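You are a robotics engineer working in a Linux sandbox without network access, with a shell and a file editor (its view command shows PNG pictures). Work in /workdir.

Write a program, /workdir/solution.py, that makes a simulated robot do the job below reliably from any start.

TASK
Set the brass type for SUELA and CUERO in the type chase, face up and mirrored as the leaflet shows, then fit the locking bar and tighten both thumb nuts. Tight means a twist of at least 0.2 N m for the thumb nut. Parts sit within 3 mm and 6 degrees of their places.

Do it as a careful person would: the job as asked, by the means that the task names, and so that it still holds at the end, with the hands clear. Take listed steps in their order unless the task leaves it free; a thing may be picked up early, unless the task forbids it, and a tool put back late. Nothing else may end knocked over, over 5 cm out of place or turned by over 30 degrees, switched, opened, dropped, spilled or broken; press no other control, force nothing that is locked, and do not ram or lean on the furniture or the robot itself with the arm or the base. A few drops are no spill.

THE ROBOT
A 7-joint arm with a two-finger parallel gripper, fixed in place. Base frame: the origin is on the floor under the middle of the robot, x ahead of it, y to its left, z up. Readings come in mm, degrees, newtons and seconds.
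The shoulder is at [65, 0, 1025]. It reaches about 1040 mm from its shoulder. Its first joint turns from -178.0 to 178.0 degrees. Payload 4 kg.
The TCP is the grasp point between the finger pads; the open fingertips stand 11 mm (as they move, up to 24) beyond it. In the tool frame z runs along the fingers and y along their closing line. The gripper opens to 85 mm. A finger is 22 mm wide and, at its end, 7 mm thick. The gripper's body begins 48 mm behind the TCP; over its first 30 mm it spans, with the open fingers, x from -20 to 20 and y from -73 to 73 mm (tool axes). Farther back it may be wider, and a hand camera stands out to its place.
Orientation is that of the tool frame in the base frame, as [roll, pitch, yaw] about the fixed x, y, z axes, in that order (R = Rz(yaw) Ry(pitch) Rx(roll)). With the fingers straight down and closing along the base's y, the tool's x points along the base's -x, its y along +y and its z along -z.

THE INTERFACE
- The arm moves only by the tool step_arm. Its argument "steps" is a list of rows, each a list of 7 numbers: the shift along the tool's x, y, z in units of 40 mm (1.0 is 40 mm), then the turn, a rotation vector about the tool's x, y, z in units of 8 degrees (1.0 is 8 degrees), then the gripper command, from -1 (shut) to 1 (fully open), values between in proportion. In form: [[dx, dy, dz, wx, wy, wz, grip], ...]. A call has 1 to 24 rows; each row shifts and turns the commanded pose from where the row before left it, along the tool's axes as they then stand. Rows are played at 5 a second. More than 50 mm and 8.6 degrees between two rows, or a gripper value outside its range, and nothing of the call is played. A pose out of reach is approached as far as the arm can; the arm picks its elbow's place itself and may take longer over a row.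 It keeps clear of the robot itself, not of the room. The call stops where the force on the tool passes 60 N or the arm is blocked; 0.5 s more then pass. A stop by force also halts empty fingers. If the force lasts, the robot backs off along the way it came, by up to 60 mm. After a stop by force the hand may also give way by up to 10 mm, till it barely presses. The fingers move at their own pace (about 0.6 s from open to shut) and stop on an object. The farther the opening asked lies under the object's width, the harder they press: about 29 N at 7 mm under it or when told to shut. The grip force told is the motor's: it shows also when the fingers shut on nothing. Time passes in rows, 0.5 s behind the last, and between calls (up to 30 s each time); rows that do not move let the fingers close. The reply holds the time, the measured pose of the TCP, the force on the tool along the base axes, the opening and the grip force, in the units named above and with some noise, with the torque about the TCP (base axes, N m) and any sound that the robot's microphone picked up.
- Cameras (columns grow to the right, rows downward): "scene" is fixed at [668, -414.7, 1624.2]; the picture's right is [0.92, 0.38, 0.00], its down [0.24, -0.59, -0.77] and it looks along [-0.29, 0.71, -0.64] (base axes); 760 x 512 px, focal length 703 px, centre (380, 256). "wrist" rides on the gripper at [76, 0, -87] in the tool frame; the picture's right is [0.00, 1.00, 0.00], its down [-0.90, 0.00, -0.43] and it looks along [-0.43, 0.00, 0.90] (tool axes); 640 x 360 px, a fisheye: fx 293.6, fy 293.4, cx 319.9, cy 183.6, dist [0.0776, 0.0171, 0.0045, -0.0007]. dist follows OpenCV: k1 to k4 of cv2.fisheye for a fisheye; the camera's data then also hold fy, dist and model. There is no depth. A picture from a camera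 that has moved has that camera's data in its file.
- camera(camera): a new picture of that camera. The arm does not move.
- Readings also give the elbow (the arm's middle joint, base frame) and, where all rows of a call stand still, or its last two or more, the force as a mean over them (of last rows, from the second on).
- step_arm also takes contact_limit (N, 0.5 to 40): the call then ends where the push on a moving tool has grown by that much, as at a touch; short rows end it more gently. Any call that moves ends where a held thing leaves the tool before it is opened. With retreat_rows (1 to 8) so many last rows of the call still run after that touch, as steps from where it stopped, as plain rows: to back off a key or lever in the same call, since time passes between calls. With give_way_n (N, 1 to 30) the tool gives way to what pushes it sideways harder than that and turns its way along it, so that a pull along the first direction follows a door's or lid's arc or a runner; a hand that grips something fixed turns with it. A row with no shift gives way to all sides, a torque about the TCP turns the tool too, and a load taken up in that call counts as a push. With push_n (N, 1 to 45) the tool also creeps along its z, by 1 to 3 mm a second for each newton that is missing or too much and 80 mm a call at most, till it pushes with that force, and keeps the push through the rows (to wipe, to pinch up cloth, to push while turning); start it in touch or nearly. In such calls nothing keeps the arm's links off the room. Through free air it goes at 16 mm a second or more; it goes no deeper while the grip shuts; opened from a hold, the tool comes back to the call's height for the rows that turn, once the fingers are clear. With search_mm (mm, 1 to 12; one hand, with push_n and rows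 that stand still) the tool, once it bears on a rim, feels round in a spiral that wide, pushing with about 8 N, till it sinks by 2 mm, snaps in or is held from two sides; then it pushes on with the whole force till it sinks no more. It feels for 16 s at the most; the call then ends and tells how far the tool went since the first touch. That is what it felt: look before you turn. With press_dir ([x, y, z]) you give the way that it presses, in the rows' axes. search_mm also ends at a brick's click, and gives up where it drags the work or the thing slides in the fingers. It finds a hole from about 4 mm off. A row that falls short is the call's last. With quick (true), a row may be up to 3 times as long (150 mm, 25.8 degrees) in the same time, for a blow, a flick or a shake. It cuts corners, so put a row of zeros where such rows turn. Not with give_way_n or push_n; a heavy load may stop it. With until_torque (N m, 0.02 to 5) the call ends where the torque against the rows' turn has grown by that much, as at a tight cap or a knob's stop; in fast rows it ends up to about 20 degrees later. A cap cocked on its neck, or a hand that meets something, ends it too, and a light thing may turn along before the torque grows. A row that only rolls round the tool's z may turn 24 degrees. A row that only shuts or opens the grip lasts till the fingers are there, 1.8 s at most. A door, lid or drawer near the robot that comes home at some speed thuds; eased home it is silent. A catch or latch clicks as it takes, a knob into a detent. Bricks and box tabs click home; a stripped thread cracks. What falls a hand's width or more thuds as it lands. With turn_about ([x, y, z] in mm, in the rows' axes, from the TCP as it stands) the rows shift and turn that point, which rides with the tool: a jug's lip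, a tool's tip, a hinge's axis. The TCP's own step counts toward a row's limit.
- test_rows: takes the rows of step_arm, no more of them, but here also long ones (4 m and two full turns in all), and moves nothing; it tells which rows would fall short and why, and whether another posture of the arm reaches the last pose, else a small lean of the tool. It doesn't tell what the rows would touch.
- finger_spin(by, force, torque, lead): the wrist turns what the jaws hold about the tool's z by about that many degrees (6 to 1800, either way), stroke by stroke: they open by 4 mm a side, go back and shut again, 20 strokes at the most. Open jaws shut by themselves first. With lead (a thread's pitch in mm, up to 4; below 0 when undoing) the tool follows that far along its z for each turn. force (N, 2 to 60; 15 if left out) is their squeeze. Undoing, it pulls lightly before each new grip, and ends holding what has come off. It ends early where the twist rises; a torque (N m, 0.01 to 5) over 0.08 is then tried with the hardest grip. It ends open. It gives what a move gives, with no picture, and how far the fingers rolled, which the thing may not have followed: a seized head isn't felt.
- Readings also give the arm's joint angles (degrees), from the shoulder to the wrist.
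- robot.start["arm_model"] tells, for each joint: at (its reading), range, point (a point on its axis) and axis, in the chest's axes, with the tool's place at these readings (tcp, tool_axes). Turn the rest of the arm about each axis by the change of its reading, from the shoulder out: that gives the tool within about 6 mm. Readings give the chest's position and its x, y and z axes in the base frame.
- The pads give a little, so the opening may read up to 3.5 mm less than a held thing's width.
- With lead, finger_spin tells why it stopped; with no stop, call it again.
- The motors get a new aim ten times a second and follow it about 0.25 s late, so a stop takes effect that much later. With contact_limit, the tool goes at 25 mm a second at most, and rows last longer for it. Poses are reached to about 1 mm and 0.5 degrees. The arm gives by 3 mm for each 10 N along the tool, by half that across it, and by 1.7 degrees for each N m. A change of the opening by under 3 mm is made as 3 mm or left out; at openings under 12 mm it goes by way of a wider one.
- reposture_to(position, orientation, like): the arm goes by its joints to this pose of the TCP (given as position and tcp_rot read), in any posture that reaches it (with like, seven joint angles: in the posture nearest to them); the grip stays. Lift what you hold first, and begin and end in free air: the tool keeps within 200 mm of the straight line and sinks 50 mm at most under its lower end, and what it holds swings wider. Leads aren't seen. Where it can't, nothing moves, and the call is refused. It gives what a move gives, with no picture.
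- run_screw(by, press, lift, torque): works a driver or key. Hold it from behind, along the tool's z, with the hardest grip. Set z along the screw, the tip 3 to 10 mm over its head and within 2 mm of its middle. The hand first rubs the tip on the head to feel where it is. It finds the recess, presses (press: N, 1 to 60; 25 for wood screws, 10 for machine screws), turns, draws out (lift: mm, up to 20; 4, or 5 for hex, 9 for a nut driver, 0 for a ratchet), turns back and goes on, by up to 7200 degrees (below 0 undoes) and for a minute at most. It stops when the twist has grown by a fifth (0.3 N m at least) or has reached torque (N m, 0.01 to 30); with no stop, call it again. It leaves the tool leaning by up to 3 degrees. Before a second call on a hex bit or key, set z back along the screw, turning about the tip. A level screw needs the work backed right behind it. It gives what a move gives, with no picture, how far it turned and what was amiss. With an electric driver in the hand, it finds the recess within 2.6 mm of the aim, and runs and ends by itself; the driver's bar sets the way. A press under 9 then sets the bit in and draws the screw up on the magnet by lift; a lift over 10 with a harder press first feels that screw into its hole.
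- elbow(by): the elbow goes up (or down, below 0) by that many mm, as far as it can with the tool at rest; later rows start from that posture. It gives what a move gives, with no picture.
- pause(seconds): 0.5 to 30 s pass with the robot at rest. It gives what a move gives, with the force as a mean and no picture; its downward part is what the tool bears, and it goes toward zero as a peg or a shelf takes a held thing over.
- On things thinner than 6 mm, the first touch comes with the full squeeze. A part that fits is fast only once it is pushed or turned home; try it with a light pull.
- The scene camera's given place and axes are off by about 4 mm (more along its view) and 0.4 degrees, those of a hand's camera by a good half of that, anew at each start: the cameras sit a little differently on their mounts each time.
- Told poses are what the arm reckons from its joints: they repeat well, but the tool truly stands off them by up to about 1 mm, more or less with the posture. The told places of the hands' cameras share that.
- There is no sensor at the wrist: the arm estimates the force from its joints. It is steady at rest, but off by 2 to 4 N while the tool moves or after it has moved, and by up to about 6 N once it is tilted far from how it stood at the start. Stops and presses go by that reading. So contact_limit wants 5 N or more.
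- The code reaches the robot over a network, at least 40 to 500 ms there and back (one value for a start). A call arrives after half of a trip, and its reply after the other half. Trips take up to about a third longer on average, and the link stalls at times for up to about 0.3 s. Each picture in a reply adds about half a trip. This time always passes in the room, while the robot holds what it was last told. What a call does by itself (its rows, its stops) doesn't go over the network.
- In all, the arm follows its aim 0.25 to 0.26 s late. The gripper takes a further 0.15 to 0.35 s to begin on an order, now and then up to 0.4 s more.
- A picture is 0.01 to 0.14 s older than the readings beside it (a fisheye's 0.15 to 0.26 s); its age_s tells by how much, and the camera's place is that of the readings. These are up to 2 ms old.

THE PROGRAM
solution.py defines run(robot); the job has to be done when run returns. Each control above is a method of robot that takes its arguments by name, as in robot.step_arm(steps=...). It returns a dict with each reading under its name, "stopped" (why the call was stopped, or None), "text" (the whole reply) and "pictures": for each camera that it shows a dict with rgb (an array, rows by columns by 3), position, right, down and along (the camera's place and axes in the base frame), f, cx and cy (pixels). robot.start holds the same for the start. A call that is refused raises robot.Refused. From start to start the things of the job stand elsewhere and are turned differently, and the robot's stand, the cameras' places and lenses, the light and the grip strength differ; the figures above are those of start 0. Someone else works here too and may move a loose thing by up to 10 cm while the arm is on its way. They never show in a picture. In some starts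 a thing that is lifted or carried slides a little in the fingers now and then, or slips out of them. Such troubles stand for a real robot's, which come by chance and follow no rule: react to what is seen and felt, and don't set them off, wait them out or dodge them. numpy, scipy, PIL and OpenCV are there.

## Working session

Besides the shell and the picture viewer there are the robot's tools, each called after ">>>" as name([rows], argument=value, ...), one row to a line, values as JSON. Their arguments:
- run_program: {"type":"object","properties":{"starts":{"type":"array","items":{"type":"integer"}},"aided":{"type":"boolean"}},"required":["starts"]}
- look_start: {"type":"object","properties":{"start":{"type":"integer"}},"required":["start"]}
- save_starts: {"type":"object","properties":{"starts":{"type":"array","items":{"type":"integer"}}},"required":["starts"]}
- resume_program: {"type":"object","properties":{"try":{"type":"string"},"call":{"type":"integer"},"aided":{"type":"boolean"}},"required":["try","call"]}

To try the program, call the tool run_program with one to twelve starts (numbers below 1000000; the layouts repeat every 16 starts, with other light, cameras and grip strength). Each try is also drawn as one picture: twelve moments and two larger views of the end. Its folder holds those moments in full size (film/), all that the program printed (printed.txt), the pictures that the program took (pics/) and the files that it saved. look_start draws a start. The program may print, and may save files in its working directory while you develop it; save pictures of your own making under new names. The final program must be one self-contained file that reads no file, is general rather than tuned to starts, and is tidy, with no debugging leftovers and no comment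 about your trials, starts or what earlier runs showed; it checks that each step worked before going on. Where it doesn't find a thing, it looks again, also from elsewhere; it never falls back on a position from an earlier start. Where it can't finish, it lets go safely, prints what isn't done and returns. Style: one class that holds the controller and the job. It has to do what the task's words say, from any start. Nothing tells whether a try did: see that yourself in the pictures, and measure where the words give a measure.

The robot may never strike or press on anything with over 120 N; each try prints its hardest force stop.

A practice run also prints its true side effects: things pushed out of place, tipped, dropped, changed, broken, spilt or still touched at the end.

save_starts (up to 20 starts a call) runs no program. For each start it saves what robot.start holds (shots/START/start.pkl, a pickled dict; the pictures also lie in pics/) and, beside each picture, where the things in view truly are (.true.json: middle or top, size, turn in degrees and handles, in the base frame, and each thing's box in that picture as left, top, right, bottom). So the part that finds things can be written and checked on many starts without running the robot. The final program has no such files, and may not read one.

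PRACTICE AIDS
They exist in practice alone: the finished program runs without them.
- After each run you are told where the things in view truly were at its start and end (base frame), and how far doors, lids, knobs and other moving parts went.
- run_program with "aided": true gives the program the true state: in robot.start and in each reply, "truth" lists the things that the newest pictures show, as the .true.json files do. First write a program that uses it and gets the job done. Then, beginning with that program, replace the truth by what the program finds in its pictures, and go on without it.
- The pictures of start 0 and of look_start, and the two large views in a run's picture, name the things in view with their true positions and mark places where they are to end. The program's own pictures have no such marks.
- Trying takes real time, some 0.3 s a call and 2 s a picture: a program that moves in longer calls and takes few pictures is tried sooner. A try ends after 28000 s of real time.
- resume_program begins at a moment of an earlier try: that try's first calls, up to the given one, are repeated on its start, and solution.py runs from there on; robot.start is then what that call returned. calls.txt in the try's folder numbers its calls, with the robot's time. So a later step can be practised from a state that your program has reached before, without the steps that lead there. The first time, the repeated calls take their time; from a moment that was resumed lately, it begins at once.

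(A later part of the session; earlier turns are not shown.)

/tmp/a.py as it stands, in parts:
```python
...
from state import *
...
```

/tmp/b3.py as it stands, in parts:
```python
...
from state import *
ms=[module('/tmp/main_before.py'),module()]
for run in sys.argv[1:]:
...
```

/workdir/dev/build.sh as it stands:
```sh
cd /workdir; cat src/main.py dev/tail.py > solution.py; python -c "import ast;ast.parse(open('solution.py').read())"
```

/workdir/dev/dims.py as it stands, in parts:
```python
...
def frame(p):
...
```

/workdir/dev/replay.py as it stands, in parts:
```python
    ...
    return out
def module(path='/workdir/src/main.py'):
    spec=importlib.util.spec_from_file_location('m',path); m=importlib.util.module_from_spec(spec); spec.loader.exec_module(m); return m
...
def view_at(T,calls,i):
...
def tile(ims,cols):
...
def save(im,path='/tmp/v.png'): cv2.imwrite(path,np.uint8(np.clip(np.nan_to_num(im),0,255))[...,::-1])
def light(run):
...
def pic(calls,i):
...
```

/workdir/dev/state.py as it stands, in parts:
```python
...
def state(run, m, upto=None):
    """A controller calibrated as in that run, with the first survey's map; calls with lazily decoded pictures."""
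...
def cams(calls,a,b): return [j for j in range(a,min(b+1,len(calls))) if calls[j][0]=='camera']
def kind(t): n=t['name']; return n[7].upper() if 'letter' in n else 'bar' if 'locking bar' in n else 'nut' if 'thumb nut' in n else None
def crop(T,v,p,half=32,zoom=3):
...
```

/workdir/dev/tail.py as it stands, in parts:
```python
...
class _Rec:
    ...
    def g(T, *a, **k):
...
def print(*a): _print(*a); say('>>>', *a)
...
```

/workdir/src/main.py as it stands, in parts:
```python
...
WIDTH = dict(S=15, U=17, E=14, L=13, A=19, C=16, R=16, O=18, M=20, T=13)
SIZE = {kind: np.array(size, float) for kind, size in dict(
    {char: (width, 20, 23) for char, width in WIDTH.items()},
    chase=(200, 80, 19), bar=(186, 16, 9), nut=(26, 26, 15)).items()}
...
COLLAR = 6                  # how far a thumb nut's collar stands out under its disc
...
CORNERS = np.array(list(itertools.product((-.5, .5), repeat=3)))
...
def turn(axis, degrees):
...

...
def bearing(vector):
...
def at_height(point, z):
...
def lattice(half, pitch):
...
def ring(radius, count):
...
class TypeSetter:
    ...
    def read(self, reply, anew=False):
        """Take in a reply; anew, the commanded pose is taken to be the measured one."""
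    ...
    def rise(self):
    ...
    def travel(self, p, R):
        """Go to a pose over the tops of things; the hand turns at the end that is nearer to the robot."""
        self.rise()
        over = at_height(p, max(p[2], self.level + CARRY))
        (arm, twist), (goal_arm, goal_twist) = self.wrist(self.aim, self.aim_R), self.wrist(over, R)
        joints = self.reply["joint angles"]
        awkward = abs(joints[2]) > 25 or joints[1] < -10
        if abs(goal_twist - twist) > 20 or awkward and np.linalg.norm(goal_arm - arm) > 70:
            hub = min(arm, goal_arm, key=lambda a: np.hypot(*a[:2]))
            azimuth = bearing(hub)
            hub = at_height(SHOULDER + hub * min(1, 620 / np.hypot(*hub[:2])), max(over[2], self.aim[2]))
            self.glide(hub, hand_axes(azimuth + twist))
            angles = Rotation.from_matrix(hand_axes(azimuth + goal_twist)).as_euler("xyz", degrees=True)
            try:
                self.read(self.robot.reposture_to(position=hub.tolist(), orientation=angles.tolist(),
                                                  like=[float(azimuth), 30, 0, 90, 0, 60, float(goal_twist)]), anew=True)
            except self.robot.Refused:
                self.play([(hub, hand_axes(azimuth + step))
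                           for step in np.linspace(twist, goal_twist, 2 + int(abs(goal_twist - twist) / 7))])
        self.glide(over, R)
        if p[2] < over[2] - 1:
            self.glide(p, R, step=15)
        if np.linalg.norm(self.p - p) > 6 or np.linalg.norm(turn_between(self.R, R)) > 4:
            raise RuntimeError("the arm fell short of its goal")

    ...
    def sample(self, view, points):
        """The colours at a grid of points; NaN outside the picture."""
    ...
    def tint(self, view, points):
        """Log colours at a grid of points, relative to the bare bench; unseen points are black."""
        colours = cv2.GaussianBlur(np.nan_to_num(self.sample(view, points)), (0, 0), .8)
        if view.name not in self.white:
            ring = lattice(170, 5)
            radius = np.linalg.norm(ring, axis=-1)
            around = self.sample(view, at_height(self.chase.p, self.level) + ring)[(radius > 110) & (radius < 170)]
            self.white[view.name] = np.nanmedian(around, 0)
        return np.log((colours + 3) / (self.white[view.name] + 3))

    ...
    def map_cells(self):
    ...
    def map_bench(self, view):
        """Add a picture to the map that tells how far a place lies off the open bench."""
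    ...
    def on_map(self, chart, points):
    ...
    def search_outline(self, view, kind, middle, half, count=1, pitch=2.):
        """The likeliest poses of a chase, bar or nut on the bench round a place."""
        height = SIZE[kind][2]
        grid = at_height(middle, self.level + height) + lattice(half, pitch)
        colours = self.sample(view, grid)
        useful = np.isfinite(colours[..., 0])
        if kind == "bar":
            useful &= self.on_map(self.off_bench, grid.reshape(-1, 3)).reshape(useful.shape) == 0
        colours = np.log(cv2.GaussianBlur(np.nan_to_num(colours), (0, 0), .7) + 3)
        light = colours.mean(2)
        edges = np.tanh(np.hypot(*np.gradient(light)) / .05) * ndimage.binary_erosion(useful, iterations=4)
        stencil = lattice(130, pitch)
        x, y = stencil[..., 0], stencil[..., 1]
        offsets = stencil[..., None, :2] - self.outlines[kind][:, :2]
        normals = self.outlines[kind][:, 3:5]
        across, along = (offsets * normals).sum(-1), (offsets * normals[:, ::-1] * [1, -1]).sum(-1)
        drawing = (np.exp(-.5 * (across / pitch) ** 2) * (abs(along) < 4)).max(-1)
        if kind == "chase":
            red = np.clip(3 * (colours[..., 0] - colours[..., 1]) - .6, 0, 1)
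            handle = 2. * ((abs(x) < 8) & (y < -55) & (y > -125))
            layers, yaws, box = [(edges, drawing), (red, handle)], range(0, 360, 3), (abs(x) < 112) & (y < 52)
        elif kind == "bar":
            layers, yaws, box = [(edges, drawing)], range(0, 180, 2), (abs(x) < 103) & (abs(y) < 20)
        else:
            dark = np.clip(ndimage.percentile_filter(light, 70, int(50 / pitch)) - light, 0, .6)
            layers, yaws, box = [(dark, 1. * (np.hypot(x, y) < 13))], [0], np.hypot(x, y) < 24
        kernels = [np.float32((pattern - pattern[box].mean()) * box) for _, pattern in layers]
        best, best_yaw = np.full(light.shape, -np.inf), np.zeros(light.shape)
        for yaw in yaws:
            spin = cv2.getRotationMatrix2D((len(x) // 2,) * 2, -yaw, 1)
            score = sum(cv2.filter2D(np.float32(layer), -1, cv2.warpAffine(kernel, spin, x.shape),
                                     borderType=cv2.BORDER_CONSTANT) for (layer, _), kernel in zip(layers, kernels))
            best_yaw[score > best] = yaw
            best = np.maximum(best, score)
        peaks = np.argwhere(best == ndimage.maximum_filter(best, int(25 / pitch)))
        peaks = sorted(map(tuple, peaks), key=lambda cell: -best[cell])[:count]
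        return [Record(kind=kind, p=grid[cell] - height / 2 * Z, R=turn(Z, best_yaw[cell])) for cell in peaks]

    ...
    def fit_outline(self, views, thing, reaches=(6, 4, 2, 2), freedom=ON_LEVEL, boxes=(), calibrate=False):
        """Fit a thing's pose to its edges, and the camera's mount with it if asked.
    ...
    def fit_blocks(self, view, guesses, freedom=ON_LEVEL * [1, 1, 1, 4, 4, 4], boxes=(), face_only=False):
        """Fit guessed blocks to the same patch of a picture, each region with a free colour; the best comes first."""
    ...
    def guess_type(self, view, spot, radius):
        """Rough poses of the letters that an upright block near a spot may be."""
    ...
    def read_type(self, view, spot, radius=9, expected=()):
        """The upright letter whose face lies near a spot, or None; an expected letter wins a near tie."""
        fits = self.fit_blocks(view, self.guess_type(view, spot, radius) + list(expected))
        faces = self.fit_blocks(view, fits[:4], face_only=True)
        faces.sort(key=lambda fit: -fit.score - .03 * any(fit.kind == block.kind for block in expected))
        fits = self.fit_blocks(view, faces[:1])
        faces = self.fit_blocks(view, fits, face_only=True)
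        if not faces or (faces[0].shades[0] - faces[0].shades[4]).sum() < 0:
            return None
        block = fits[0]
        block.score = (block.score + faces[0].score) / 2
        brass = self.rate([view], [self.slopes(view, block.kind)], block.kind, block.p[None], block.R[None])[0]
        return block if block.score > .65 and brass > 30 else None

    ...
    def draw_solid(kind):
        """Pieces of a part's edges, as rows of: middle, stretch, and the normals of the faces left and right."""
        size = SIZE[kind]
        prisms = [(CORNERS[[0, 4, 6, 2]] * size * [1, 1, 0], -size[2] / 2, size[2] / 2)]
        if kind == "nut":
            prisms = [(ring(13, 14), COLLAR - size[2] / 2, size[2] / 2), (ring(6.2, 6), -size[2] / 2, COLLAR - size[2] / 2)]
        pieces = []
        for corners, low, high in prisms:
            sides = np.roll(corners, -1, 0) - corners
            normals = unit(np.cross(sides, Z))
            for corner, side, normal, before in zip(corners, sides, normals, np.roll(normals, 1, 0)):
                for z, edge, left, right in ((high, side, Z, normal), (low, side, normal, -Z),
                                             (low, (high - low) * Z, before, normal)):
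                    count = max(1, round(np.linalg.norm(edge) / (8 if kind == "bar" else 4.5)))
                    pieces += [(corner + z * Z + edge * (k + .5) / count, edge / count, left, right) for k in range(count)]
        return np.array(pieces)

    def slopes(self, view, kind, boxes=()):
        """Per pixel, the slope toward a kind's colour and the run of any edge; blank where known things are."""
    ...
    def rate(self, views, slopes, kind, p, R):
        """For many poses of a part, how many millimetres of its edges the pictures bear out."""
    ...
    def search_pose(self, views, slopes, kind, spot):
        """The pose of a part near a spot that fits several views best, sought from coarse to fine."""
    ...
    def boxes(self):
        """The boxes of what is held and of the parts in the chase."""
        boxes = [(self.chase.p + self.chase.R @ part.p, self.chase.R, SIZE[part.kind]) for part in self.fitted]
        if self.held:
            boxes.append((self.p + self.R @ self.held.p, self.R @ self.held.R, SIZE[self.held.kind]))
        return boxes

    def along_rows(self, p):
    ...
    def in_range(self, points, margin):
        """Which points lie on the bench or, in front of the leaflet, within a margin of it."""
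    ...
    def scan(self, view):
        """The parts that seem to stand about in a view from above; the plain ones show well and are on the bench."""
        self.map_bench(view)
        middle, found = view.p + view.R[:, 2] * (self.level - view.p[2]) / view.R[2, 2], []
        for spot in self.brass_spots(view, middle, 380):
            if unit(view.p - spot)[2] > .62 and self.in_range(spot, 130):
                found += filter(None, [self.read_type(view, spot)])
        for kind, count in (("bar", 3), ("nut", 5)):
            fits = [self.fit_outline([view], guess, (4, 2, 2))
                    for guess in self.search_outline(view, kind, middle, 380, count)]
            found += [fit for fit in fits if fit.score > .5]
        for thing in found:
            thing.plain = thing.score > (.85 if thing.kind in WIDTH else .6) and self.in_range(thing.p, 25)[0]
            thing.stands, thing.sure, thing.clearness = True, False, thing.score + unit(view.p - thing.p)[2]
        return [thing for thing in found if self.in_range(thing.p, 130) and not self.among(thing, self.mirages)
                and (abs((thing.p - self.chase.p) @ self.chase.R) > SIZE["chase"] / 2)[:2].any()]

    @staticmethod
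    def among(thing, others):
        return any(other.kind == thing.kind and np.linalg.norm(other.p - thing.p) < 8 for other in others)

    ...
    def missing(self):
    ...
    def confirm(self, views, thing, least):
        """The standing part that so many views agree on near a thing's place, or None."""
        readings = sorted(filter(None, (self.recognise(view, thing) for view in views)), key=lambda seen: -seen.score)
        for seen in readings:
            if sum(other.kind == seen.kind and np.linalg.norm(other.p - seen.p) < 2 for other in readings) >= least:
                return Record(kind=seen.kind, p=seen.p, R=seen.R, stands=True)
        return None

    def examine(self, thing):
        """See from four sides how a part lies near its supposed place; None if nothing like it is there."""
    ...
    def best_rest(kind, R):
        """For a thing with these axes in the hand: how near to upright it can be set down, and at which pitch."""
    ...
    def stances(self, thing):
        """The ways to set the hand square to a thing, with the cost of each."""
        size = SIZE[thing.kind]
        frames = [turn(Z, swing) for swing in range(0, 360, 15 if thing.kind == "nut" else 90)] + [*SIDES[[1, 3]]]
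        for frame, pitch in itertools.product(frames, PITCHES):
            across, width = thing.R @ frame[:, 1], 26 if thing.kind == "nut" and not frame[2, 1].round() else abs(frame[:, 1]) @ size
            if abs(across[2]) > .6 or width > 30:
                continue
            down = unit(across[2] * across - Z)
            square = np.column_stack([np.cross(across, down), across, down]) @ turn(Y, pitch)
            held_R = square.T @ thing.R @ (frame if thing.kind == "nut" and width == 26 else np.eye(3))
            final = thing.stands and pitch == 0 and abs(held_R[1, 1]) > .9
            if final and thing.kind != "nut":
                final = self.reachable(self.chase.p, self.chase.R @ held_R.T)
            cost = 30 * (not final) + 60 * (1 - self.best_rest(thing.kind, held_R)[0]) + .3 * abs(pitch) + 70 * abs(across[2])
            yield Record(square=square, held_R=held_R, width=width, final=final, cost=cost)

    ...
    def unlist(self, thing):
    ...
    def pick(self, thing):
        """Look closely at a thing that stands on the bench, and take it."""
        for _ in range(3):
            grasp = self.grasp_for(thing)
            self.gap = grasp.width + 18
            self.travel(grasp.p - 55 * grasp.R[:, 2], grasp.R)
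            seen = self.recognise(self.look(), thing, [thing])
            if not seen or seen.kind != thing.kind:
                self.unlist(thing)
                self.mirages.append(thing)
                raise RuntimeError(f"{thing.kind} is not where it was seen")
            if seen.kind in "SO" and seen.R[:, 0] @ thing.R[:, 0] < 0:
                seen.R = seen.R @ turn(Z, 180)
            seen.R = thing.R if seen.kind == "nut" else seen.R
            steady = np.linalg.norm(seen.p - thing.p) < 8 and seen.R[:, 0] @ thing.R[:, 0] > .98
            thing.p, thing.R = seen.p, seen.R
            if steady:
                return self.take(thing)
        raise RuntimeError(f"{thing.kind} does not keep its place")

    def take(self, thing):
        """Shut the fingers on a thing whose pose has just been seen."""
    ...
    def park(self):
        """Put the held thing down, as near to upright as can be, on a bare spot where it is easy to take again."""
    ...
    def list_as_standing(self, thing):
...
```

```bash
cd /workdir; cat > /tmp/c.py <<'E'
import sys,time; sys.path.insert(0,'dev')
from state import *
m=module()
T,c=state('027_start10',m); ims=[]
p=np.array([168,673,751.4])
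for j in (122,185,437):
    v=view_at(T,c,j); ims.append(crop(T,v,p,60,3))
    e=[m.Record(kind='L',p=p,R=m.turn(m.Z,-137))]
    fits=T.fit_blocks(v,T.guess_type(v,p+[0,0,11.5],12)+e); print([(f.kind,round(f.score,2)) for f in fits])
    faces=T.fit_blocks(v,fits[:4],face_only=True); print([(f.kind,round(f.score,2)) for f in faces])
    f=T.fit_blocks(v,e); g=T.fit_blocks(v,f,face_only=True); print(f[0].score,g[0].score,(g[0].shades[0]-g[0].shades[4]).sum(),T.rate([v],[T.slopes(v,'L')],'L',f[0].p[None],f[0].R[None]))
ims.append(cv2.resize(pic(c,122),(640,360)))
save(np.hstack(ims))
T,c=state('027_start8',m); ims=[]
for j in cams(c,28,88):
    v=view_at(T,c,j); 
    if any(kind(t)=='bar' for t in c[j][2]['truth']):
        ims.append(np.uint8(v.rgb)); f=T.fit_outline([v],m.Record(kind='bar',p=np.array([696,581,743.7]),R=m.turn(m.Z,84)),(4,2,2)); print(j,f.score,f.p)
        T.map_bench(v); print(T.on_map(T.off_bench,np.array([696,581,743.7])+np.outer([-90,-45,0,45,90],f.R[:,0])),T.depth)
ims.append(cv2.resize(c[0][2]['pictures']['scene']['rgb'],(640,431))[:360])
save(tile(ims,3),'/tmp/v2.png')
E
python3 /tmp/c.py
```

```text
[('A', np.float64(0.47)), ('A', np.float64(0.46)), ('C', np.float64(0.45)), ('A', np.float64(0.44)), ('U', np.float64(0.41)), ('L', np.float64(0.4)), ('L', np.float64(0.4)), ('L', np.float64(0.37)), ('T', np.float64(0.31))]
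[('C', np.float64(0.35)), ('A', np.float64(0.35)), ('A', np.float64(0.31)), ('A', np.float64(0.23))]
0.5946542711000593 0.7809685342516639 0.1532413830840265 [64.32]
[('A', np.float64(0.5)), ('A', np.float64(0.48)), ('C', np.float64(0.47)), ('A', np.float64(0.46)), ('U', np.float64(0.43)), ('L', np.float64(0.43)), ('L', np.float64(0.43)), ('T', np.float64(0.37)), ('L', np.float64(0.25))]
[('A', np.float64(0.41)), ('A', np.float64(0.37)), ('C', np.float64(0.33)), ('A', np.float64(0.29))]
0.6209211766827896 0.7686389725502554 0.14427229353120508 [63.44]
[('A', np.float64(0.49)), ('A', np.float64(0.46)), ('U', np.float64(0.44)), ('L', np.float64(0.44)), ('L', np.float64(0.44)), ('A', np.float64(0.43)), ('E', np.float64(0.43)), ('T', np.float64(0.4)), ('L', np.float64(0.27))]
[('L', np.float64(0.6)), ('U', np.float64(0.53)), ('A', np.float64(0.39)), ('A', np.float64(0.36))]
0.6026470390289067 0.7416650842558365 0.1467414228154547 [61.72]
34 0.6530612244897959 [697.59 580.55 743.7 ]
[ 0.    0.    0.   19.51 64.25] 152.38713766881895
39 0.65 [697.34 580.56 743.7 ]
[ 0.    0.    0.   19.52 64.27] 152.38713766881895
44 0.6 [697.17 580.43 743.7 ]
[ 0.    0.    0.   19.51 64.26] 152.38713766881895
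49 0.5185185185185185 [699.68 580.97 743.7 ]
[ 0.    0.    0.   19.4  64.02] 152.38713766881895
55 0.0 [696.  581.  743.7]
[ 0.    0.    0.   19.53 64.28] 152.38713766881895
58 0.0 [696.  581.  743.7]
[ 0.    0.    0.   19.53 64.28] 152.38713766881895
61 0.0 [696.  581.  743.7]
[ 0.    0.    0.   19.53 64.28] 152.38713766881895
64 0.0 [696.  581.  743.7]
[ 0.    0.    0.   19.53 64.28] 152.38713766881895
67 0.4864864864864865 [695.24 579.89 743.7 ]
[ 0.    0.    0.   19.53 64.28] 152.38713766881895
70 0.5714285714285714 [694.93 578.4  743.7 ]
[ 0.    0.    0.   19.52 64.27] 152.38713766881895
73 0.7368421052631579 [695.58 580.15 743.7 ]
[ 0.    0.    0.   19.53 64.28] 152.38713766881895
76 0.375 [696.06 579.97 743.7 ]
[ 0.    0.    0.   19.51 64.24] 152.38713766881895
79 0.0 [696.  581.  743.7]
[ 0.    0.    0.   19.53 64.28] 152.38713766881895
82 0.0 [696.  581.  743.7]
[ 0.    0.    0.   19.53 64.28] 152.38713766881895
85 0.0 [696.  581.  743.7]
[ 0.    0.    0.   19.53 64.28] 152.38713766881895
88 0.0 [696.  581.  743.7]
[ 0.    0.    0.   19.53 64.28] 152.38713766881895
```

View /tmp/v.png

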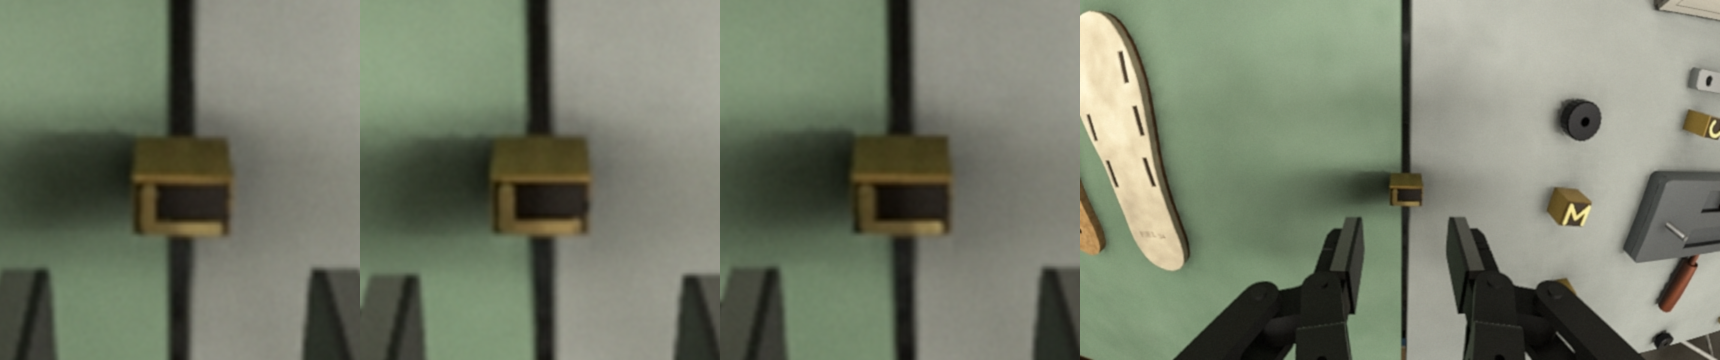

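View /tmp/v2.png

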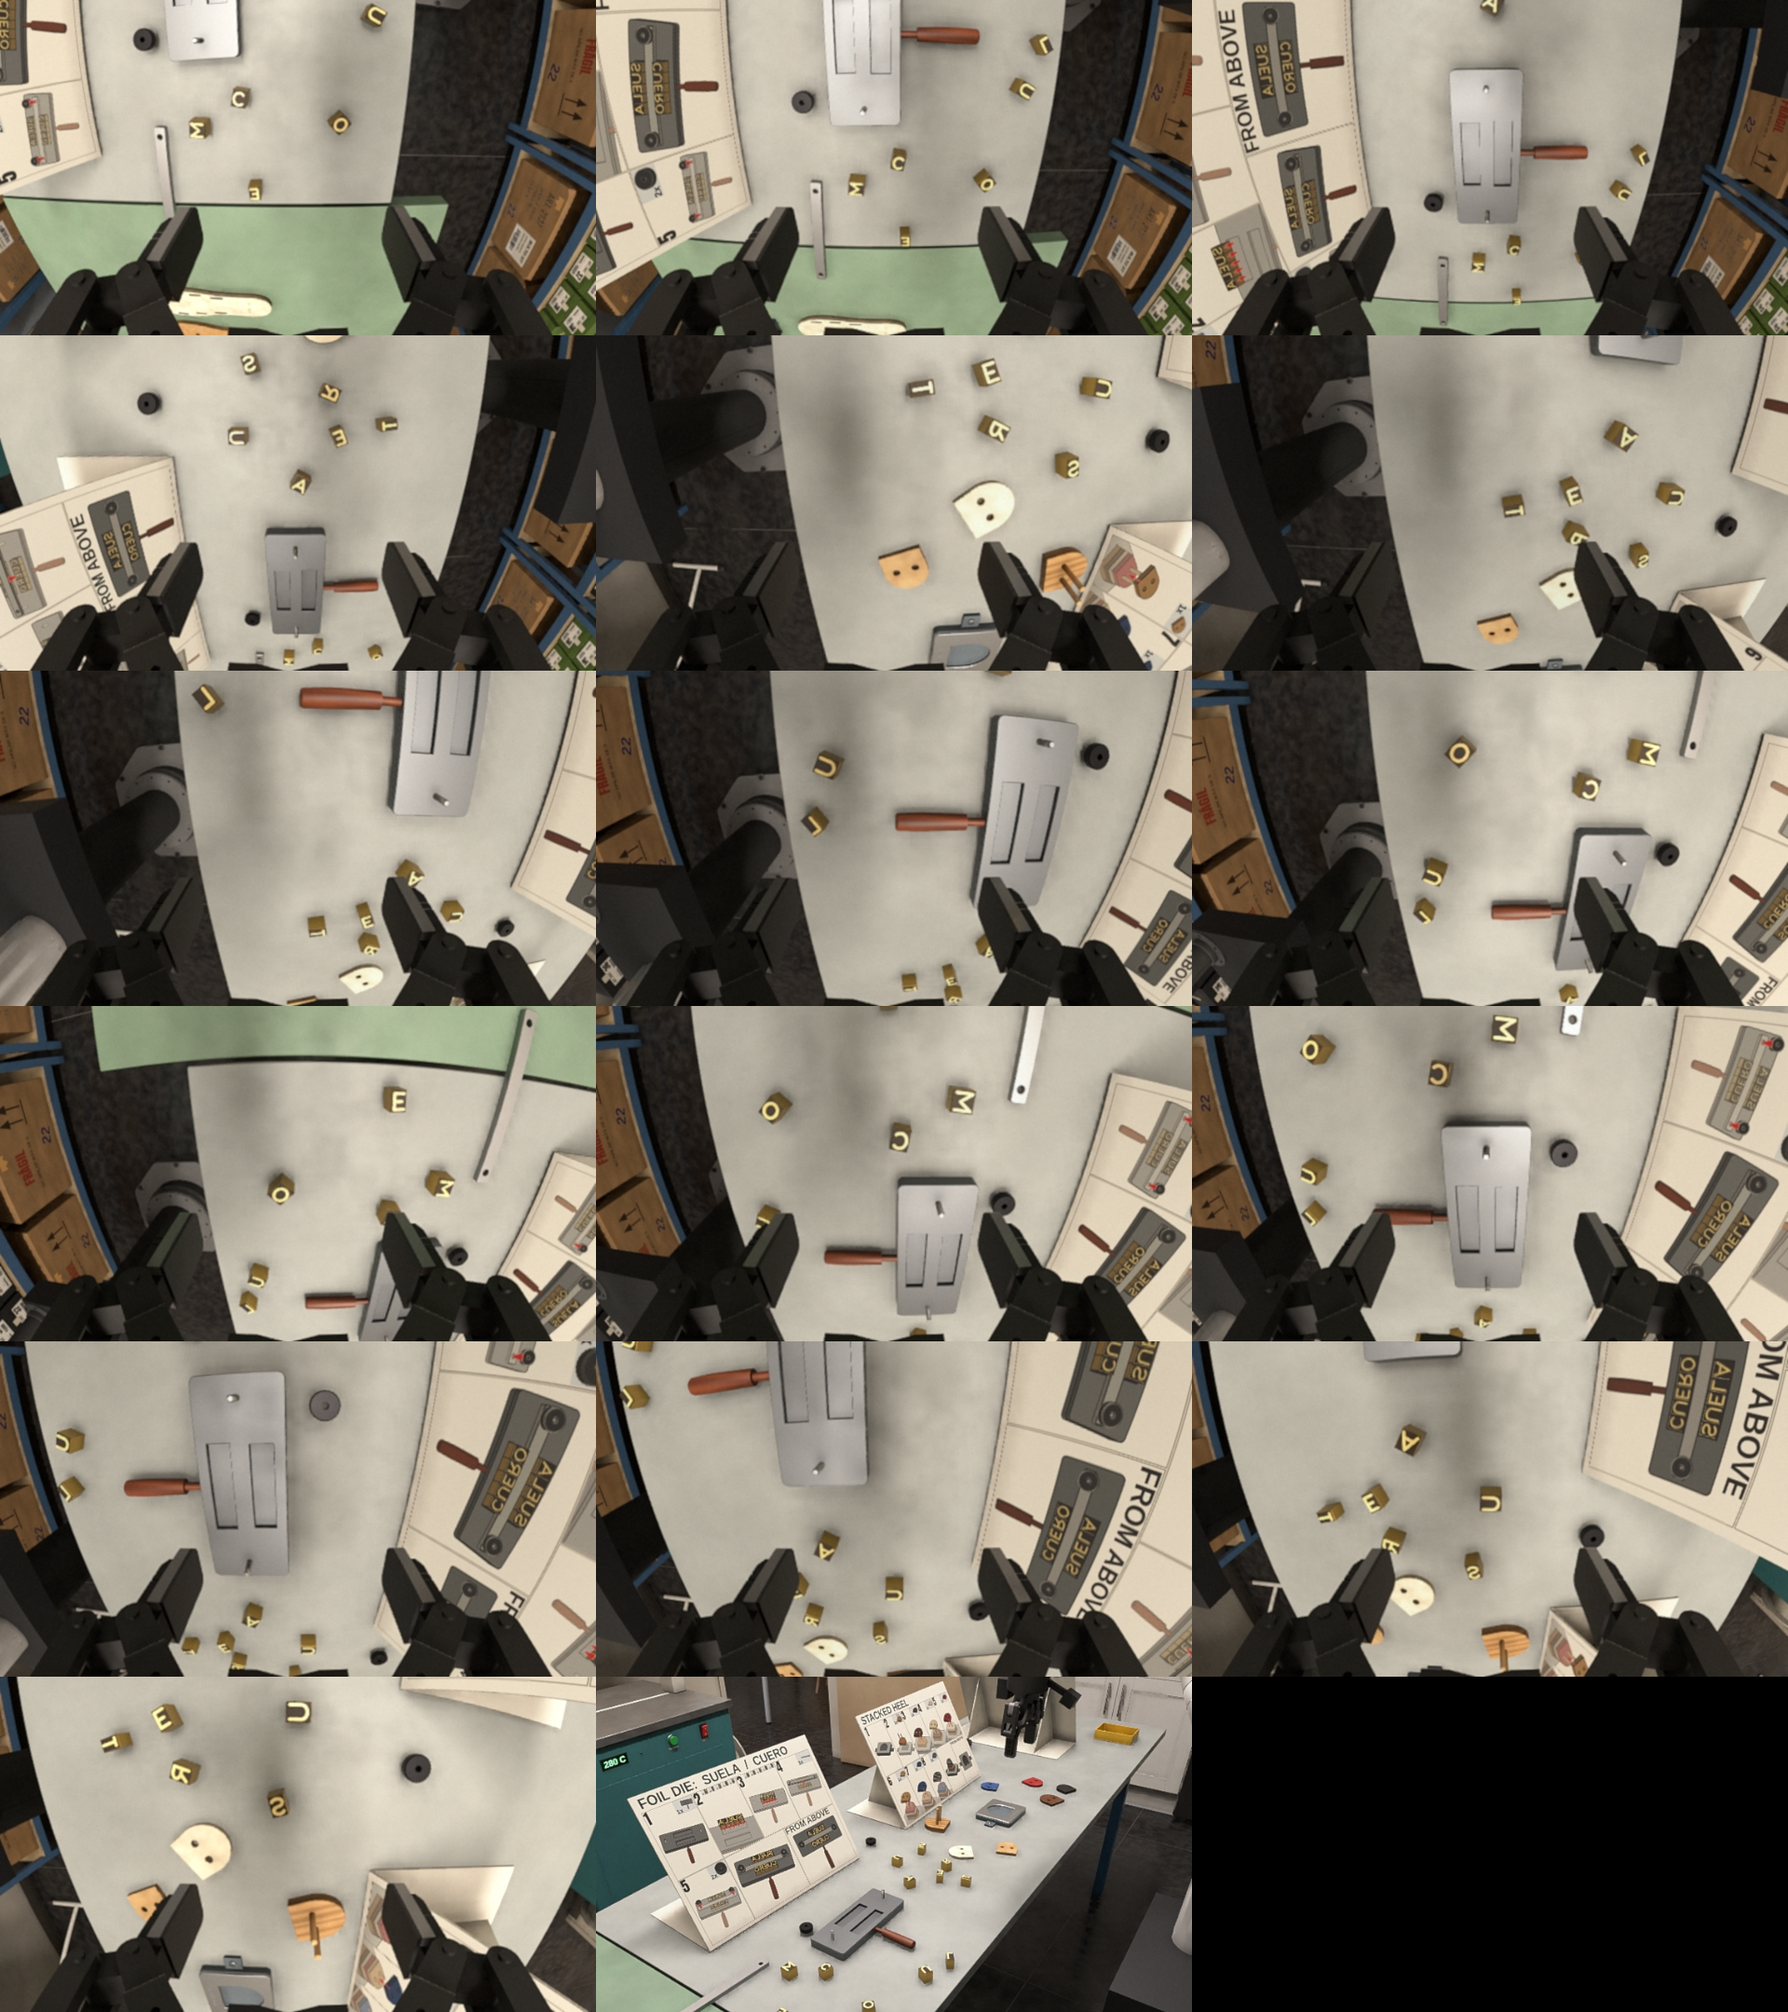

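```bash
cd /workdir; cat > /tmp/bar.py <<'E'
import sys,time; sys.path.insert(0,'dev')
from state import *
m=module(); np_=np
def search(T,view,middle,half,count,mode,pitch=2.):
    kind='bar'; height=9
    grid = m.at_height(middle, T.level + height) + m.lattice(half, pitch)
    colours = T.sample(view, grid); useful = np.isfinite(colours[..., 0])
    if mode=='old': useful &= T.on_map(T.off_bench, grid.reshape(-1, 3)).reshape(useful.shape) == 0
    else: useful &= T.in_range(grid.reshape(-1,3),130).reshape(useful.shape)
    colours = np.log(cv2.GaussianBlur(np.nan_to_num(colours), (0, 0), .7) + 3); light = colours.mean(2)
    edges = np.tanh(np.hypot(*np.gradient(light)) / .05) * m.ndimage.binary_erosion(useful, iterations=4)
    stencil = m.lattice(130, pitch); x, y = stencil[..., 0], stencil[..., 1]
    offsets = stencil[..., None, :2] - T.outlines[kind][:, :2]; normals = T.outlines[kind][:, 3:5]
    across, along = (offsets * normals).sum(-1), (offsets * normals[:, ::-1] * [1, -1]).sum(-1)
    drawing = (np.exp(-.5 * (across / pitch) ** 2) * (abs(along) < 4)).max(-1)
    box=(abs(x) < 103) & (abs(y) < 20)
    boxes={'old':[box],'wide':[box],'two':[box&(y>=0),box&(y<=0)],'four':[box&(y*a>=0)&(x*b>=0) for a in(1,-1) for b in (1,-1)]}[mode]
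    kernels=[np.float32((drawing-drawing[b].mean())*b) for b in boxes]
    best, best_yaw = np.full(light.shape, -np.inf), np.zeros(light.shape)
    for yaw in range(0,180,2):
        spin = cv2.getRotationMatrix2D((len(x) // 2,) * 2, -yaw, 1)
        score = np.min([cv2.filter2D(np.float32(edges), -1, cv2.warpAffine(k, spin, x.shape), borderType=cv2.BORDER_CONSTANT) for k in kernels],0)
        best_yaw[score > best] = yaw; best = np.maximum(best, score)
    peaks = np.argwhere(best == m.ndimage.maximum_filter(best, int(25 / pitch)))
    peaks = sorted(map(tuple, peaks), key=lambda cell: -best[cell])[:count]
    return [m.Record(kind=kind, p=grid[cell] - height / 2 * m.Z, R=m.turn(m.Z, best_yaw[cell])) for cell in peaks]
for run in sys.argv[1:]:
    T,c=state(run,m)
    n=int([l for l in open(f'runs/{run}/log.txt') if ' survey ' in l][0].split()[0])
    js=cams(c,0,n)[-4:]; tr=[t for j in js for t in c[j][2]['truth'] if kind(t)=='bar'][0]; o=run
    for mode in ('old','wide','two','four'):
        o+=f'  {mode}:'
        for j in js:
            v=view_at(T,c,j); middle=v.p + v.R[:, 2] * (T.level - v.p[2]) / v.R[2, 2]
            g=search(T,v,middle,380,20,mode)
            r=[i for i,f in enumerate(g) if np.linalg.norm((f.p-tr['centre'])[:2])<8 and abs((m.bearing(f.R[:,0])-tr['yaw']+90)%180-90)<5]
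            o+=f' {r[0]}({T.fit_outline([v],g[r[0]],(4,2,2)).score:.2f})' if r else ' -'
    print(o,flush=True)
E
python3 /tmp/bar.py 027_start8 021_start8 027_start14 027_start15 027_start10 027_start2 027_start5 026_start9 > /tmp/o1.txt & python3 /tmp/bar.py 026_start4 026_start6 026_start7 026_start11 025_start1 025_start3 025_start12 021_start13; wait; cat /tmp/o1.txt
```

```text
026_start4  old: - - 13(0.76) 0(0.79)  wide: - - 18(0.76) 0(0.79)  two: - - 2(0.76) 0(0.79)  four: - - - 0(0.79)
026_start6  old: - 0(0.77) 0(0.79) 0(0.74)  wide: - 2(0.77) 0(0.79) 0(0.74)  two: - 1(0.77) 0(0.79) 0(0.74)  four: - - 0(0.79) 0(0.74)
026_start7  old: - - 0(0.80) 0(0.75)  wide: - - 0(0.80) 0(0.75)  two: - - 0(0.80) 0(0.75)  four: - - 0(0.80) -
026_start11  old: - - 0(0.88) 0(0.77)  wide: - - 0(0.88) 0(0.77)  two: - - 0(0.88) 0(0.77)  four: - - - 0(0.77)
025_start1  old: - 1(0.76) 0(0.80) 0(0.74)  wide: - 5(0.76) 0(0.80) 0(0.74)  two: - 3(0.76) 0(0.80) 0(0.74)  four: - - 0(0.80) 0(0.74)
025_start3  old: - 5(0.77) 0(0.84) 0(0.72)  wide: - - 0(0.84) 0(0.72)  two: - 6(0.77) 0(0.84) 0(0.72)  four: - - 0(0.84) 0(0.72)
025_start12  old: - - 0(0.85) 0(0.79)  wide: - - 0(0.85) 0(0.79)  two: - - 0(0.85) 0(0.79)  four: - - - 0(0.79)
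021_start13  old: - 0(0.80) 0(0.70) 0(0.56)  wide: - 0(0.80) 0(0.70) 2(0.56)  two: - 0(0.79) 0(0.70) 0(0.56)  four: - - 0(0.69) 1(0.45)
027_start8  old: - - - -  wide: 15(0.65) 10(0.65) - -  two: 3(0.65) 0(0.65) 0(0.60) -  four: - 0(0.65) 0(0.60) -
021_start8  old: - - - 11(0.75)  wide: - - - -  two: - - - 19(0.65)  four: - - - -
027_start14  old: - 0(0.88) 0(0.78) 0(0.75)  wide: - 0(0.88) 0(0.78) 0(0.75)  two: - 0(0.88) 0(0.78) 0(0.64)  four: - - 0(0.78) 0(0.75)
027_start15  old: - 0(0.79) 0(0.72) 0(0.68)  wide: - 0(0.79) 0(0.72) 0(0.68)  two: - 0(0.79) 0(0.71) 1(0.68)  four: - 0(0.79) 0(0.72) 0(0.68)
027_start10  old: - 1(0.70) 0(0.76) 0(0.57)  wide: - 8(0.70) 0(0.76) 2(0.57)  two: - 5(0.77) 0(0.76) 0(0.57)  four: - - 0(0.76) 0(0.57)
027_start2  old: - - 4(0.80) 0(0.74)  wide: - - 6(0.80) 0(0.74)  two: - - 5(0.80) 0(0.74)  four: - - - 0(0.68)
027_start5  old: - 0(0.80) 0(0.76) 0(0.72)  wide: - 0(0.80) 0(0.76) 0(0.72)  two: - 0(0.80) 0(0.76) 0(0.72)  four: - 0(0.80) 0(0.76) 1(0.57)
026_start9  old: - 0(0.81) 0(0.64) 1(0.25)  wide: - 0(0.81) 0(0.64) 5(0.25)  two: - 2(0.81) 0(0.64) 2(0.25)  four: - - - -
```

```bash
cd /workdir; python3 - <<'E'
s=open('src/main.py').read()
def rep(a,b):
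    global s
    assert s.count(a)==1,(s.count(a),a); s=s.replace(a,b)
rep('''            useful &= self.on_map(self.off_bench, grid.reshape(-1, 3)).reshape(useful.shape) == 0''',
'''            useful &= self.in_range(grid.reshape(-1, 3), 130).reshape(useful.shape)''')
rep('''            layers, yaws, box = [(edges, drawing), (red, handle)], range(0, 360, 3), (abs(x) < 112) & (y < 52)
        elif kind == "bar":
            layers, yaws, box = [(edges, drawing)], range(0, 180, 2), (abs(x) < 103) & (abs(y) < 20)
''','''            layers, yaws, zones = [(edges, drawing), (red, handle)], range(0, 360, 3), [(abs(x) < 112) & (y < 52)]
        elif kind == "bar":
            # Each long side has to show by itself, or any seam or rim would pass for the bar.
            layers, yaws = [(edges, drawing)], range(0, 180, 2)
            zones = [(abs(x) < 103) & (abs(y - side) <= 9) for side in (-9, 9)]
''')
rep('''            layers, yaws, box = [(dark, 1. * (np.hypot(x, y) < 13))], [0], np.hypot(x, y) < 24
        kernels = [np.float32((pattern - pattern[box].mean()) * box) for _, pattern in layers]
''','''            layers, yaws, zones = [(dark, 1. * (np.hypot(x, y) < 13))], [0], [np.hypot(x, y) < 24]
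        filters = [[(np.float32(layer), np.float32((pattern - pattern[zone].mean()) * zone)) for layer, pattern in layers]
                   for zone in zones]
''')
rep('''            score = sum(cv2.filter2D(np.float32(layer), -1, cv2.warpAffine(kernel, spin, x.shape),
                                     borderType=cv2.BORDER_CONSTANT) for (layer, _), kernel in zip(layers, kernels))
''','''            score = np.min([sum(cv2.filter2D(layer, -1, cv2.warpAffine(kernel, spin, x.shape), borderType=cv2.BORDER_CONSTANT)
                                for layer, kernel in zone) for zone in filters], 0)
''')
rep('''(("bar", 3), ("nut", 5))''','''(("bar", 5), ("nut", 5))''')
rep('''        faces = self.fit_blocks(view, fits[:4], face_only=True)''','''        faces = self.fit_blocks(view, fits, face_only=True)''')
rep('''            if sum(other.kind == seen.kind and np.linalg.norm(other.p - seen.p) < 2 for other in readings) >= least:
                return Record(kind=seen.kind, p=seen.p, R=seen.R, stands=True)
''','''            places = [other.p for other in readings if other.kind == seen.kind and np.linalg.norm(other.p - seen.p) < 2.5]
            if len(places) >= least:
                return Record(kind=seen.kind, p=np.mean(places, 0), R=seen.R, stands=True)
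''')
rep('''            if not seen or seen.kind != thing.kind:
                self.unlist(thing)
                self.mirages.append(thing)
                raise RuntimeError(f"{thing.kind} is not where it was seen")
''','''            if not seen or seen.kind != thing.kind:
                self.unlist(thing)
                seen = self.examine(thing)
                if seen and seen.stands and seen.kind == thing.kind:
                    return self.take(seen)
                self.mirages.append(thing)
                raise RuntimeError(f"{thing.kind} is not where it was seen")
''')
open('src/main.py','w').write(s)
E
sed -i "s/for run in \[.*\]:/for run in sys.argv[1:]:/" /tmp/a.py
sed -i "s#ms=\[module('/tmp/main_before.py'),module()\]#ms=[module()]#" /tmp/b3.py
(python3 /tmp/b3.py 027_start10 027_start8 027_start14 026_start10 026_start9 026_start7 025_start12;  python3 /tmp/a.py 027_start8 027_start14 027_start15 027_start10 027_start2 027_start5) > /tmp/b3.txt & python3 /tmp/a.py 026_start10 026_start9 026_start4 026_start6 026_start7 026_start11 025_start1 025_start3 025_start12 021_start13; wait; cat /tmp/b3.txt
```

```text
026_start10 missing [] weak [] wrong [] false cands [] 22s
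026_start9 missing [] weak [] wrong [] false cands [] 27s
026_start4 missing [] weak [] wrong [] false cands [] 26s
026_start6 missing [] weak [] wrong [] false cands [('bar', 0.57, False), ('bar', 0.52, False)] 29s
026_start7 missing [] weak [] wrong [] false cands [('bar', 0.57, False), ('nut', 0.56, False)] 25s
026_start11 missing [] weak [] wrong [] false cands [] 25s
025_start1 missing [] weak [] wrong [] false cands [('nut', 0.61, True)] 24s
025_start3 missing [] weak [] wrong [] false cands [] 23s
025_start12 missing [] weak [] wrong [] false cands [('bar', 0.51, False), ('bar', 0.51, False), ('nut', 0.53, False)] 21s
021_start13 missing [] weak [] wrong [] false cands [] 20s
027_start10  S0.90/1.4/-1 U0.95/0.4/-1 E0.97/1.2/1 L0.87/0.7/1 L0.87/0.7/1 L0.87/0.7/1 L0.87/0.7/1 L0.87/0.6/1 L0.87/0.6/1 L0.87/0.6/1 L0.87/0.6/1 L0.88/0.7/0 L0.88/0.7/0 L0.88/0.7/0 L0.88/0.7/0 L0.87/0.5/1 L0.87/0.5/1 L0.87/0.5/1 L0.87/0.5/1 L0.88/0.4/1 L0.88/0.4/1 L0.88/0.4/1 L0.88/0.4/1 L0.70/2.1/3 A0.91/1.1/0 C0.81/0.3/-1 U0.82/1.4/-0 E0.95/0.5/0 R0.91/0.5/-1 O0.97/1.5/0
027_start8  S0.92/0.8/-0 S0.95/1.2/-0 S0.95/1.2/-0 S0.95/1.2/-0 S0.95/1.2/-0 S0.93/0.6/-0 U0.89/0.8/1 E0.86/0.9/-1 L0.95/0.5/-0 A0.90/0.3/-1 C0.93/0.8/-1 C0.96/0.8/-1 C0.96/0.8/-1 C0.96/0.8/-1 C0.96/0.8/-1 C0.93/0.6/-1 U0.94/0.6/2 E0.97/0.3/-1 E0.83/0.7/-1 R0.89/0.4/0 O0.87/0.4/-1 O0.93/0.9/-0 O0.93/0.9/-0 O0.93/0.9/-0 O0.93/0.9/-0 O0.91/0.5/-0
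027_start14  S0.92/0.2/1 U0.94/0.7/-1 O0.95/0.7/0 O0.95/0.7/0 O0.95/0.7/0 O0.95/0.7/0 U0.91/0.7/-0 E0.91/0.6/-0 L0.94/1.0/-1 A0.87/0.4/0 C0.93/0.5/1 U0.87/0.3/-0 E0.95/0.6/-0 E0.90/0.3/-1 R0.83/0.8/1 O0.92/0.7/-0
026_start10  S0.78/1.4/-0 U0.93/1.6/0 E0.95/0.7/0 L0.78/0.4/-0 A0.95/1.1/-1 C0.80/1.1/-1 U0.89/0.9/0 E0.95/0.8/-0 R0.89/1.5/0 O0.95/0.9/-1
026_start9  S0.85/0.5/-0 U0.88/0.5/2 E0.93/0.5/-1 L0.86/0.7/-0 A0.86/0.9/0 C0.92/0.6/1 U0.90/1.0/-0 E0.95/0.2/0 R0.95/0.5/-0 R0.93/0.8/1 O0.86/0.5/-1
026_start7  S0.93/0.5/-0 U0.95/0.8/-0 E0.94/0.5/-1 L0.91/0.7/-1 A0.94/0.5/-1 C0.82/0.7/1 U0.96/1.1/-0 U0.86/1.1/-0 E0.86/0.3/-0 R0.83/0.8/-1 O0.92/0.9/-0
025_start12  S0.87/0.9/1 U0.93/0.2/0 E0.94/0.3/-0 L0.95/1.0/-0 A0.85/0.7/1 C0.95/1.0/0 U0.93/0.4/1 U0.93/0.5/0 E0.95/0.7/0 R0.95/0.4/0 R0.93/0.2/1 O0.86/0.6/1
027_start8 missing [] weak [] wrong [] false cands [] 19s
027_start14 missing [] weak [] wrong [] false cands [('bar', 0.54, False)] 20s
027_start15 missing [] weak [] wrong [] false cands [] 23s
027_start10 missing [] weak [] wrong [] false cands [] 21s
027_start2 missing [] weak [] wrong [] false cands [('bar', 0.51, False)] 21s
027_start5 missing [] weak [] wrong [] false cands [] 19s
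```

```bash
cd /workdir; awk 'length>120{print FILENAME":"NR": "length": "$0}' src/main.py | cut -d: -f2- ; python3 -m pyflakes src/main.py 2>&1 | head; for n in $(grep -oE "def [a-z_]+" src/main.py | cut -c5-); do c=$(grep -cE "\b$n\b" src/main.py); [ $c -lt 2 ] && echo unused $n; done; for n in $(grep -oE "^[A-Z_]+" src/main.py); do c=$(grep -cE "\b$n\b" src/main.py); [ $c -lt 2 ] && echo unused $n; done
```

```text
228: 121:                                                   like=[float(azimuth), 30, 0, 90, 0, 60, float(goal_twist)]), anew=True)
379: 122:         filters = [[(np.float32(layer), np.float32((pattern - pattern[zone].mean()) * zone)) for layer, pattern in layers]
384: 126:             score = np.min([sum(cv2.filter2D(layer, -1, cv2.warpAffine(kernel, spin, x.shape), borderType=cv2.BORDER_CONSTANT)
591: 124:             prisms = [(ring(13, 14), COLLAR - size[2] / 2, size[2] / 2), (ring(6.2, 6), -size[2] / 2, COLLAR - size[2] / 2)]
600: 123:                     pieces += [(corner + z * Z + edge * (k + .5) / count, edge / count, left, right) for k in range(count)]
664: 121:                 steps = self.random.normal(0, blur, (keep * copies, 6)) * self.random.uniform(.1, .5, (keep * copies, 1))
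887: 122:             places = [other.p for other in readings if other.kind == seen.kind and np.linalg.norm(other.p - seen.p) < 2.5]
904: 128:         fit = max((self.search_pose(views, slopes, kind, thing.p) for kind in ("LCA" if thing.kind in WIDTH else [thing.kind])),
960: 133:             across, width = thing.R @ frame[:, 1], 26 if thing.kind == "nut" and not frame[2, 1].round() else abs(frame[:, 1]) @ size
969: 126:             cost = 30 * (not final) + 60 * (1 - self.best_rest(thing.kind, held_R)[0]) + .3 * abs(pitch) + 70 * abs(across[2])
1080: 126:                     options.append((cost / 8 + 2 * max(0, 50 - space), Record(kind=held.kind, p=p, R=R, stands=upright == 1)))
1118: 123:             self.loose += [thing for thing in before if thing.kind in self.missing() and not self.among(thing, self.loose)]
1121: 124:                 self.bench |= thing.sure & (abs((self.map_cells() - thing.p) @ thing.R) < SIZE[thing.kind] / 2 + 20).all(-1)
1312: 123:         """Take the nut anew at a pose and turn it on; tell whether it resisted with a twist, and how far the hand went."""
python3.13: No module named pyflakes
unused __init__
```

```bash
cd /workdir; python3 - <<'E'
s=open('src/main.py').read()
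def rep(a,b):
    global s
    assert s.count(a)==1,(s.count(a),a); s=s.replace(a,b)
rep('''            try:
                self.read(self.robot.reposture_to(position=hub.tolist(), orientation=angles.tolist(),
                                                  like=[float(azimuth), 30, 0, 90, 0, 60, float(goal_twist)]), anew=True)
''','''            like = [float(azimuth), 30, 0, 90, 0, 60, float(goal_twist)]
            try:
                reply = self.robot.reposture_to(position=hub.tolist(), orientation=angles.tolist(), like=like)
                self.read(reply, anew=True)
''')
rep('''        filters = [[(np.float32(layer), np.float32((pattern - pattern[zone].mean()) * zone)) for layer, pattern in layers]
                   for zone in zones]
''','''
        def match(layer, pattern, zone, yaw):
            spin = cv2.getRotationMatrix2D((len(x) // 2,) * 2, -yaw, 1)
            kernel = cv2.warpAffine(np.float32((pattern - pattern[zone].mean()) * zone), spin, x.shape)
            return cv2.filter2D(np.float32(layer), -1, kernel, borderType=cv2.BORDER_CONSTANT)

''')
rep('''            spin = cv2.getRotationMatrix2D((len(x) // 2,) * 2, -yaw, 1)
            score = np.min([sum(cv2.filter2D(layer, -1, cv2.warpAffine(kernel, spin, x.shape), borderType=cv2.BORDER_CONSTANT)
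                                for layer, kernel in zone) for zone in filters], 0)
''','''            score = np.min([sum(match(layer, pattern, zone, yaw) for layer, pattern in layers) for zone in zones], 0)
''')
rep('''        size = SIZE[kind]
        prisms = [(CORNERS[[0, 4, 6, 2]] * size * [1, 1, 0], -size[2] / 2, size[2] / 2)]
        if kind == "nut":
            prisms = [(ring(13, 14), COLLAR - size[2] / 2, size[2] / 2), (ring(6.2, 6), -size[2] / 2, COLLAR - size[2] / 2)]
''','''        top = SIZE[kind][2] / 2
        prisms = [(CORNERS[[0, 4, 6, 2]] * SIZE[kind] * [1, 1, 0], -top, top)]
        if kind == "nut":
            prisms = [(ring(13, 14), COLLAR - top, top), (ring(6.2, 6), -top, COLLAR - top)]
''')
rep('''                    pieces += [(corner + z * Z + edge * (k + .5) / count, edge / count, left, right) for k in range(count)]
''','''                    pieces += [(corner + z * Z + edge * (k + .5) / count, edge / count, left, right)
                               for k in range(count)]
''')
rep('''                steps = self.random.normal(0, blur, (keep * copies, 6)) * self.random.uniform(.1, .5, (keep * copies, 1))
                steps *= self.random.random(steps.shape) < .6
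''','''                steps = self.random.normal(0, blur, (keep * copies, 6))
                steps *= self.random.uniform(.1, .5, (len(steps), 1)) * (self.random.random(steps.shape) < .6)
''')
rep('''            places = [other.p for other in readings if other.kind == seen.kind and np.linalg.norm(other.p - seen.p) < 2.5]
''','''            places = [other.p for other in readings if self.among(other, [seen], 2.5)]
''')
rep('''    def among(thing, others):
        return any(other.kind == thing.kind and np.linalg.norm(other.p - thing.p) < 8 for other in others)''',
'''    def among(thing, others, within=8):
        return any(other.kind == thing.kind and np.linalg.norm(other.p - thing.p) < within for other in others)''')
rep('''        fit = max((self.search_pose(views, slopes, kind, thing.p) for kind in ("LCA" if thing.kind in WIDTH else [thing.kind])),
                  key=lambda fit: fit.score)
''','''        shapes = ["L", "C", "A"] if thing.kind in WIDTH else [thing.kind]   # a narrow, a middling and a wide block
        fit = max((self.search_pose(views, slopes, kind, thing.p) for kind in shapes), key=lambda fit: fit.score)
''')
rep('''            across, width = thing.R @ frame[:, 1], 26 if thing.kind == "nut" and not frame[2, 1].round() else abs(frame[:, 1]) @ size
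''','''            by_rim = thing.kind == "nut" and abs(frame[2, 1]) < .5
            across, width = thing.R @ frame[:, 1], size[0] if by_rim else abs(frame[:, 1]) @ size
''')
rep('''(frame if thing.kind == "nut" and width == 26 else np.eye(3))''','''(frame if by_rim else np.eye(3))''')
rep('''            cost = 30 * (not final) + 60 * (1 - self.best_rest(thing.kind, held_R)[0]) + .3 * abs(pitch) + 70 * abs(across[2])
''','''            upright, _ = self.best_rest(thing.kind, held_R)
            cost = 30 * (not final) + 60 * (1 - upright) + .3 * abs(pitch) + 70 * abs(across[2])
''')
rep('''                    options.append((cost / 8 + 2 * max(0, 50 - space), Record(kind=held.kind, p=p, R=R, stands=upright == 1)))
''','''                    option = Record(kind=held.kind, p=p, R=R, stands=upright == 1)
                    options.append((cost / 8 + 2 * max(0, 50 - space), option))
''')
rep('''            self.loose += [thing for thing in before if thing.kind in self.missing() and not self.among(thing, self.loose)]
''','''            self.loose += [thing for thing in before
                           if thing.kind in self.missing() and not self.among(thing, self.loose)]
''')
rep('''                self.bench |= thing.sure & (abs((self.map_cells() - thing.p) @ thing.R) < SIZE[thing.kind] / 2 + 20).all(-1)
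''','''                if thing.sure:
                    self.bench |= (abs((self.map_cells() - thing.p) @ thing.R) < SIZE[thing.kind] / 2 + 20).all(-1)
''')
rep('''"""Take the nut anew at a pose and turn it on; tell whether it resisted with a twist, and how far the hand went."""''','''"""Take the nut anew at a pose and turn it; tell whether it resisted with a twist, and the angle turned."""''')
rep('''            ring = lattice(170, 5)
            radius = np.linalg.norm(ring, axis=-1)
            around = self.sample(view, at_height(self.chase.p, self.level) + ring)[(radius > 110) & (radius < 170)]
''','''            offsets = lattice(170, 5)
            radius = np.linalg.norm(offsets, axis=-1)
            around = self.sample(view, at_height(self.chase.p, self.level) + offsets)[(radius > 110) & (radius < 170)]
''')
rep('''        brass = self.rate([view], [self.slopes(view, block.kind)], block.kind, block.p[None], block.R[None])[0]
        return block if block.score > .65 and brass > 30 else None''','''        outline = self.rate([view], [self.slopes(view, block.kind)], block.kind, block.p[None], block.R[None])[0]
        return block if block.score > .65 and outline > 30 else None''')
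rep('''                if self.held:
                    self.list_as_standing(self.park()) if self.held.final else self.park()
                return self.rise()
''','''                if self.held and self.held.final:
                    self.list_as_standing(self.park())
                elif self.held:
                    self.park()
                return self.rise()
''')
open('src/main.py','w').write(s)
E
awk 'length>120{print NR": "length": "$0}' src/main.py; python3 /tmp/a.py 027_start8 027_start10; sh dev/build.sh; cp src/main.py dev/main_v028.py
```

```text
027_start8 missing [] weak [] wrong [] false cands [] 19s
027_start10 missing [] weak [] wrong [] false cands [] 19s
```

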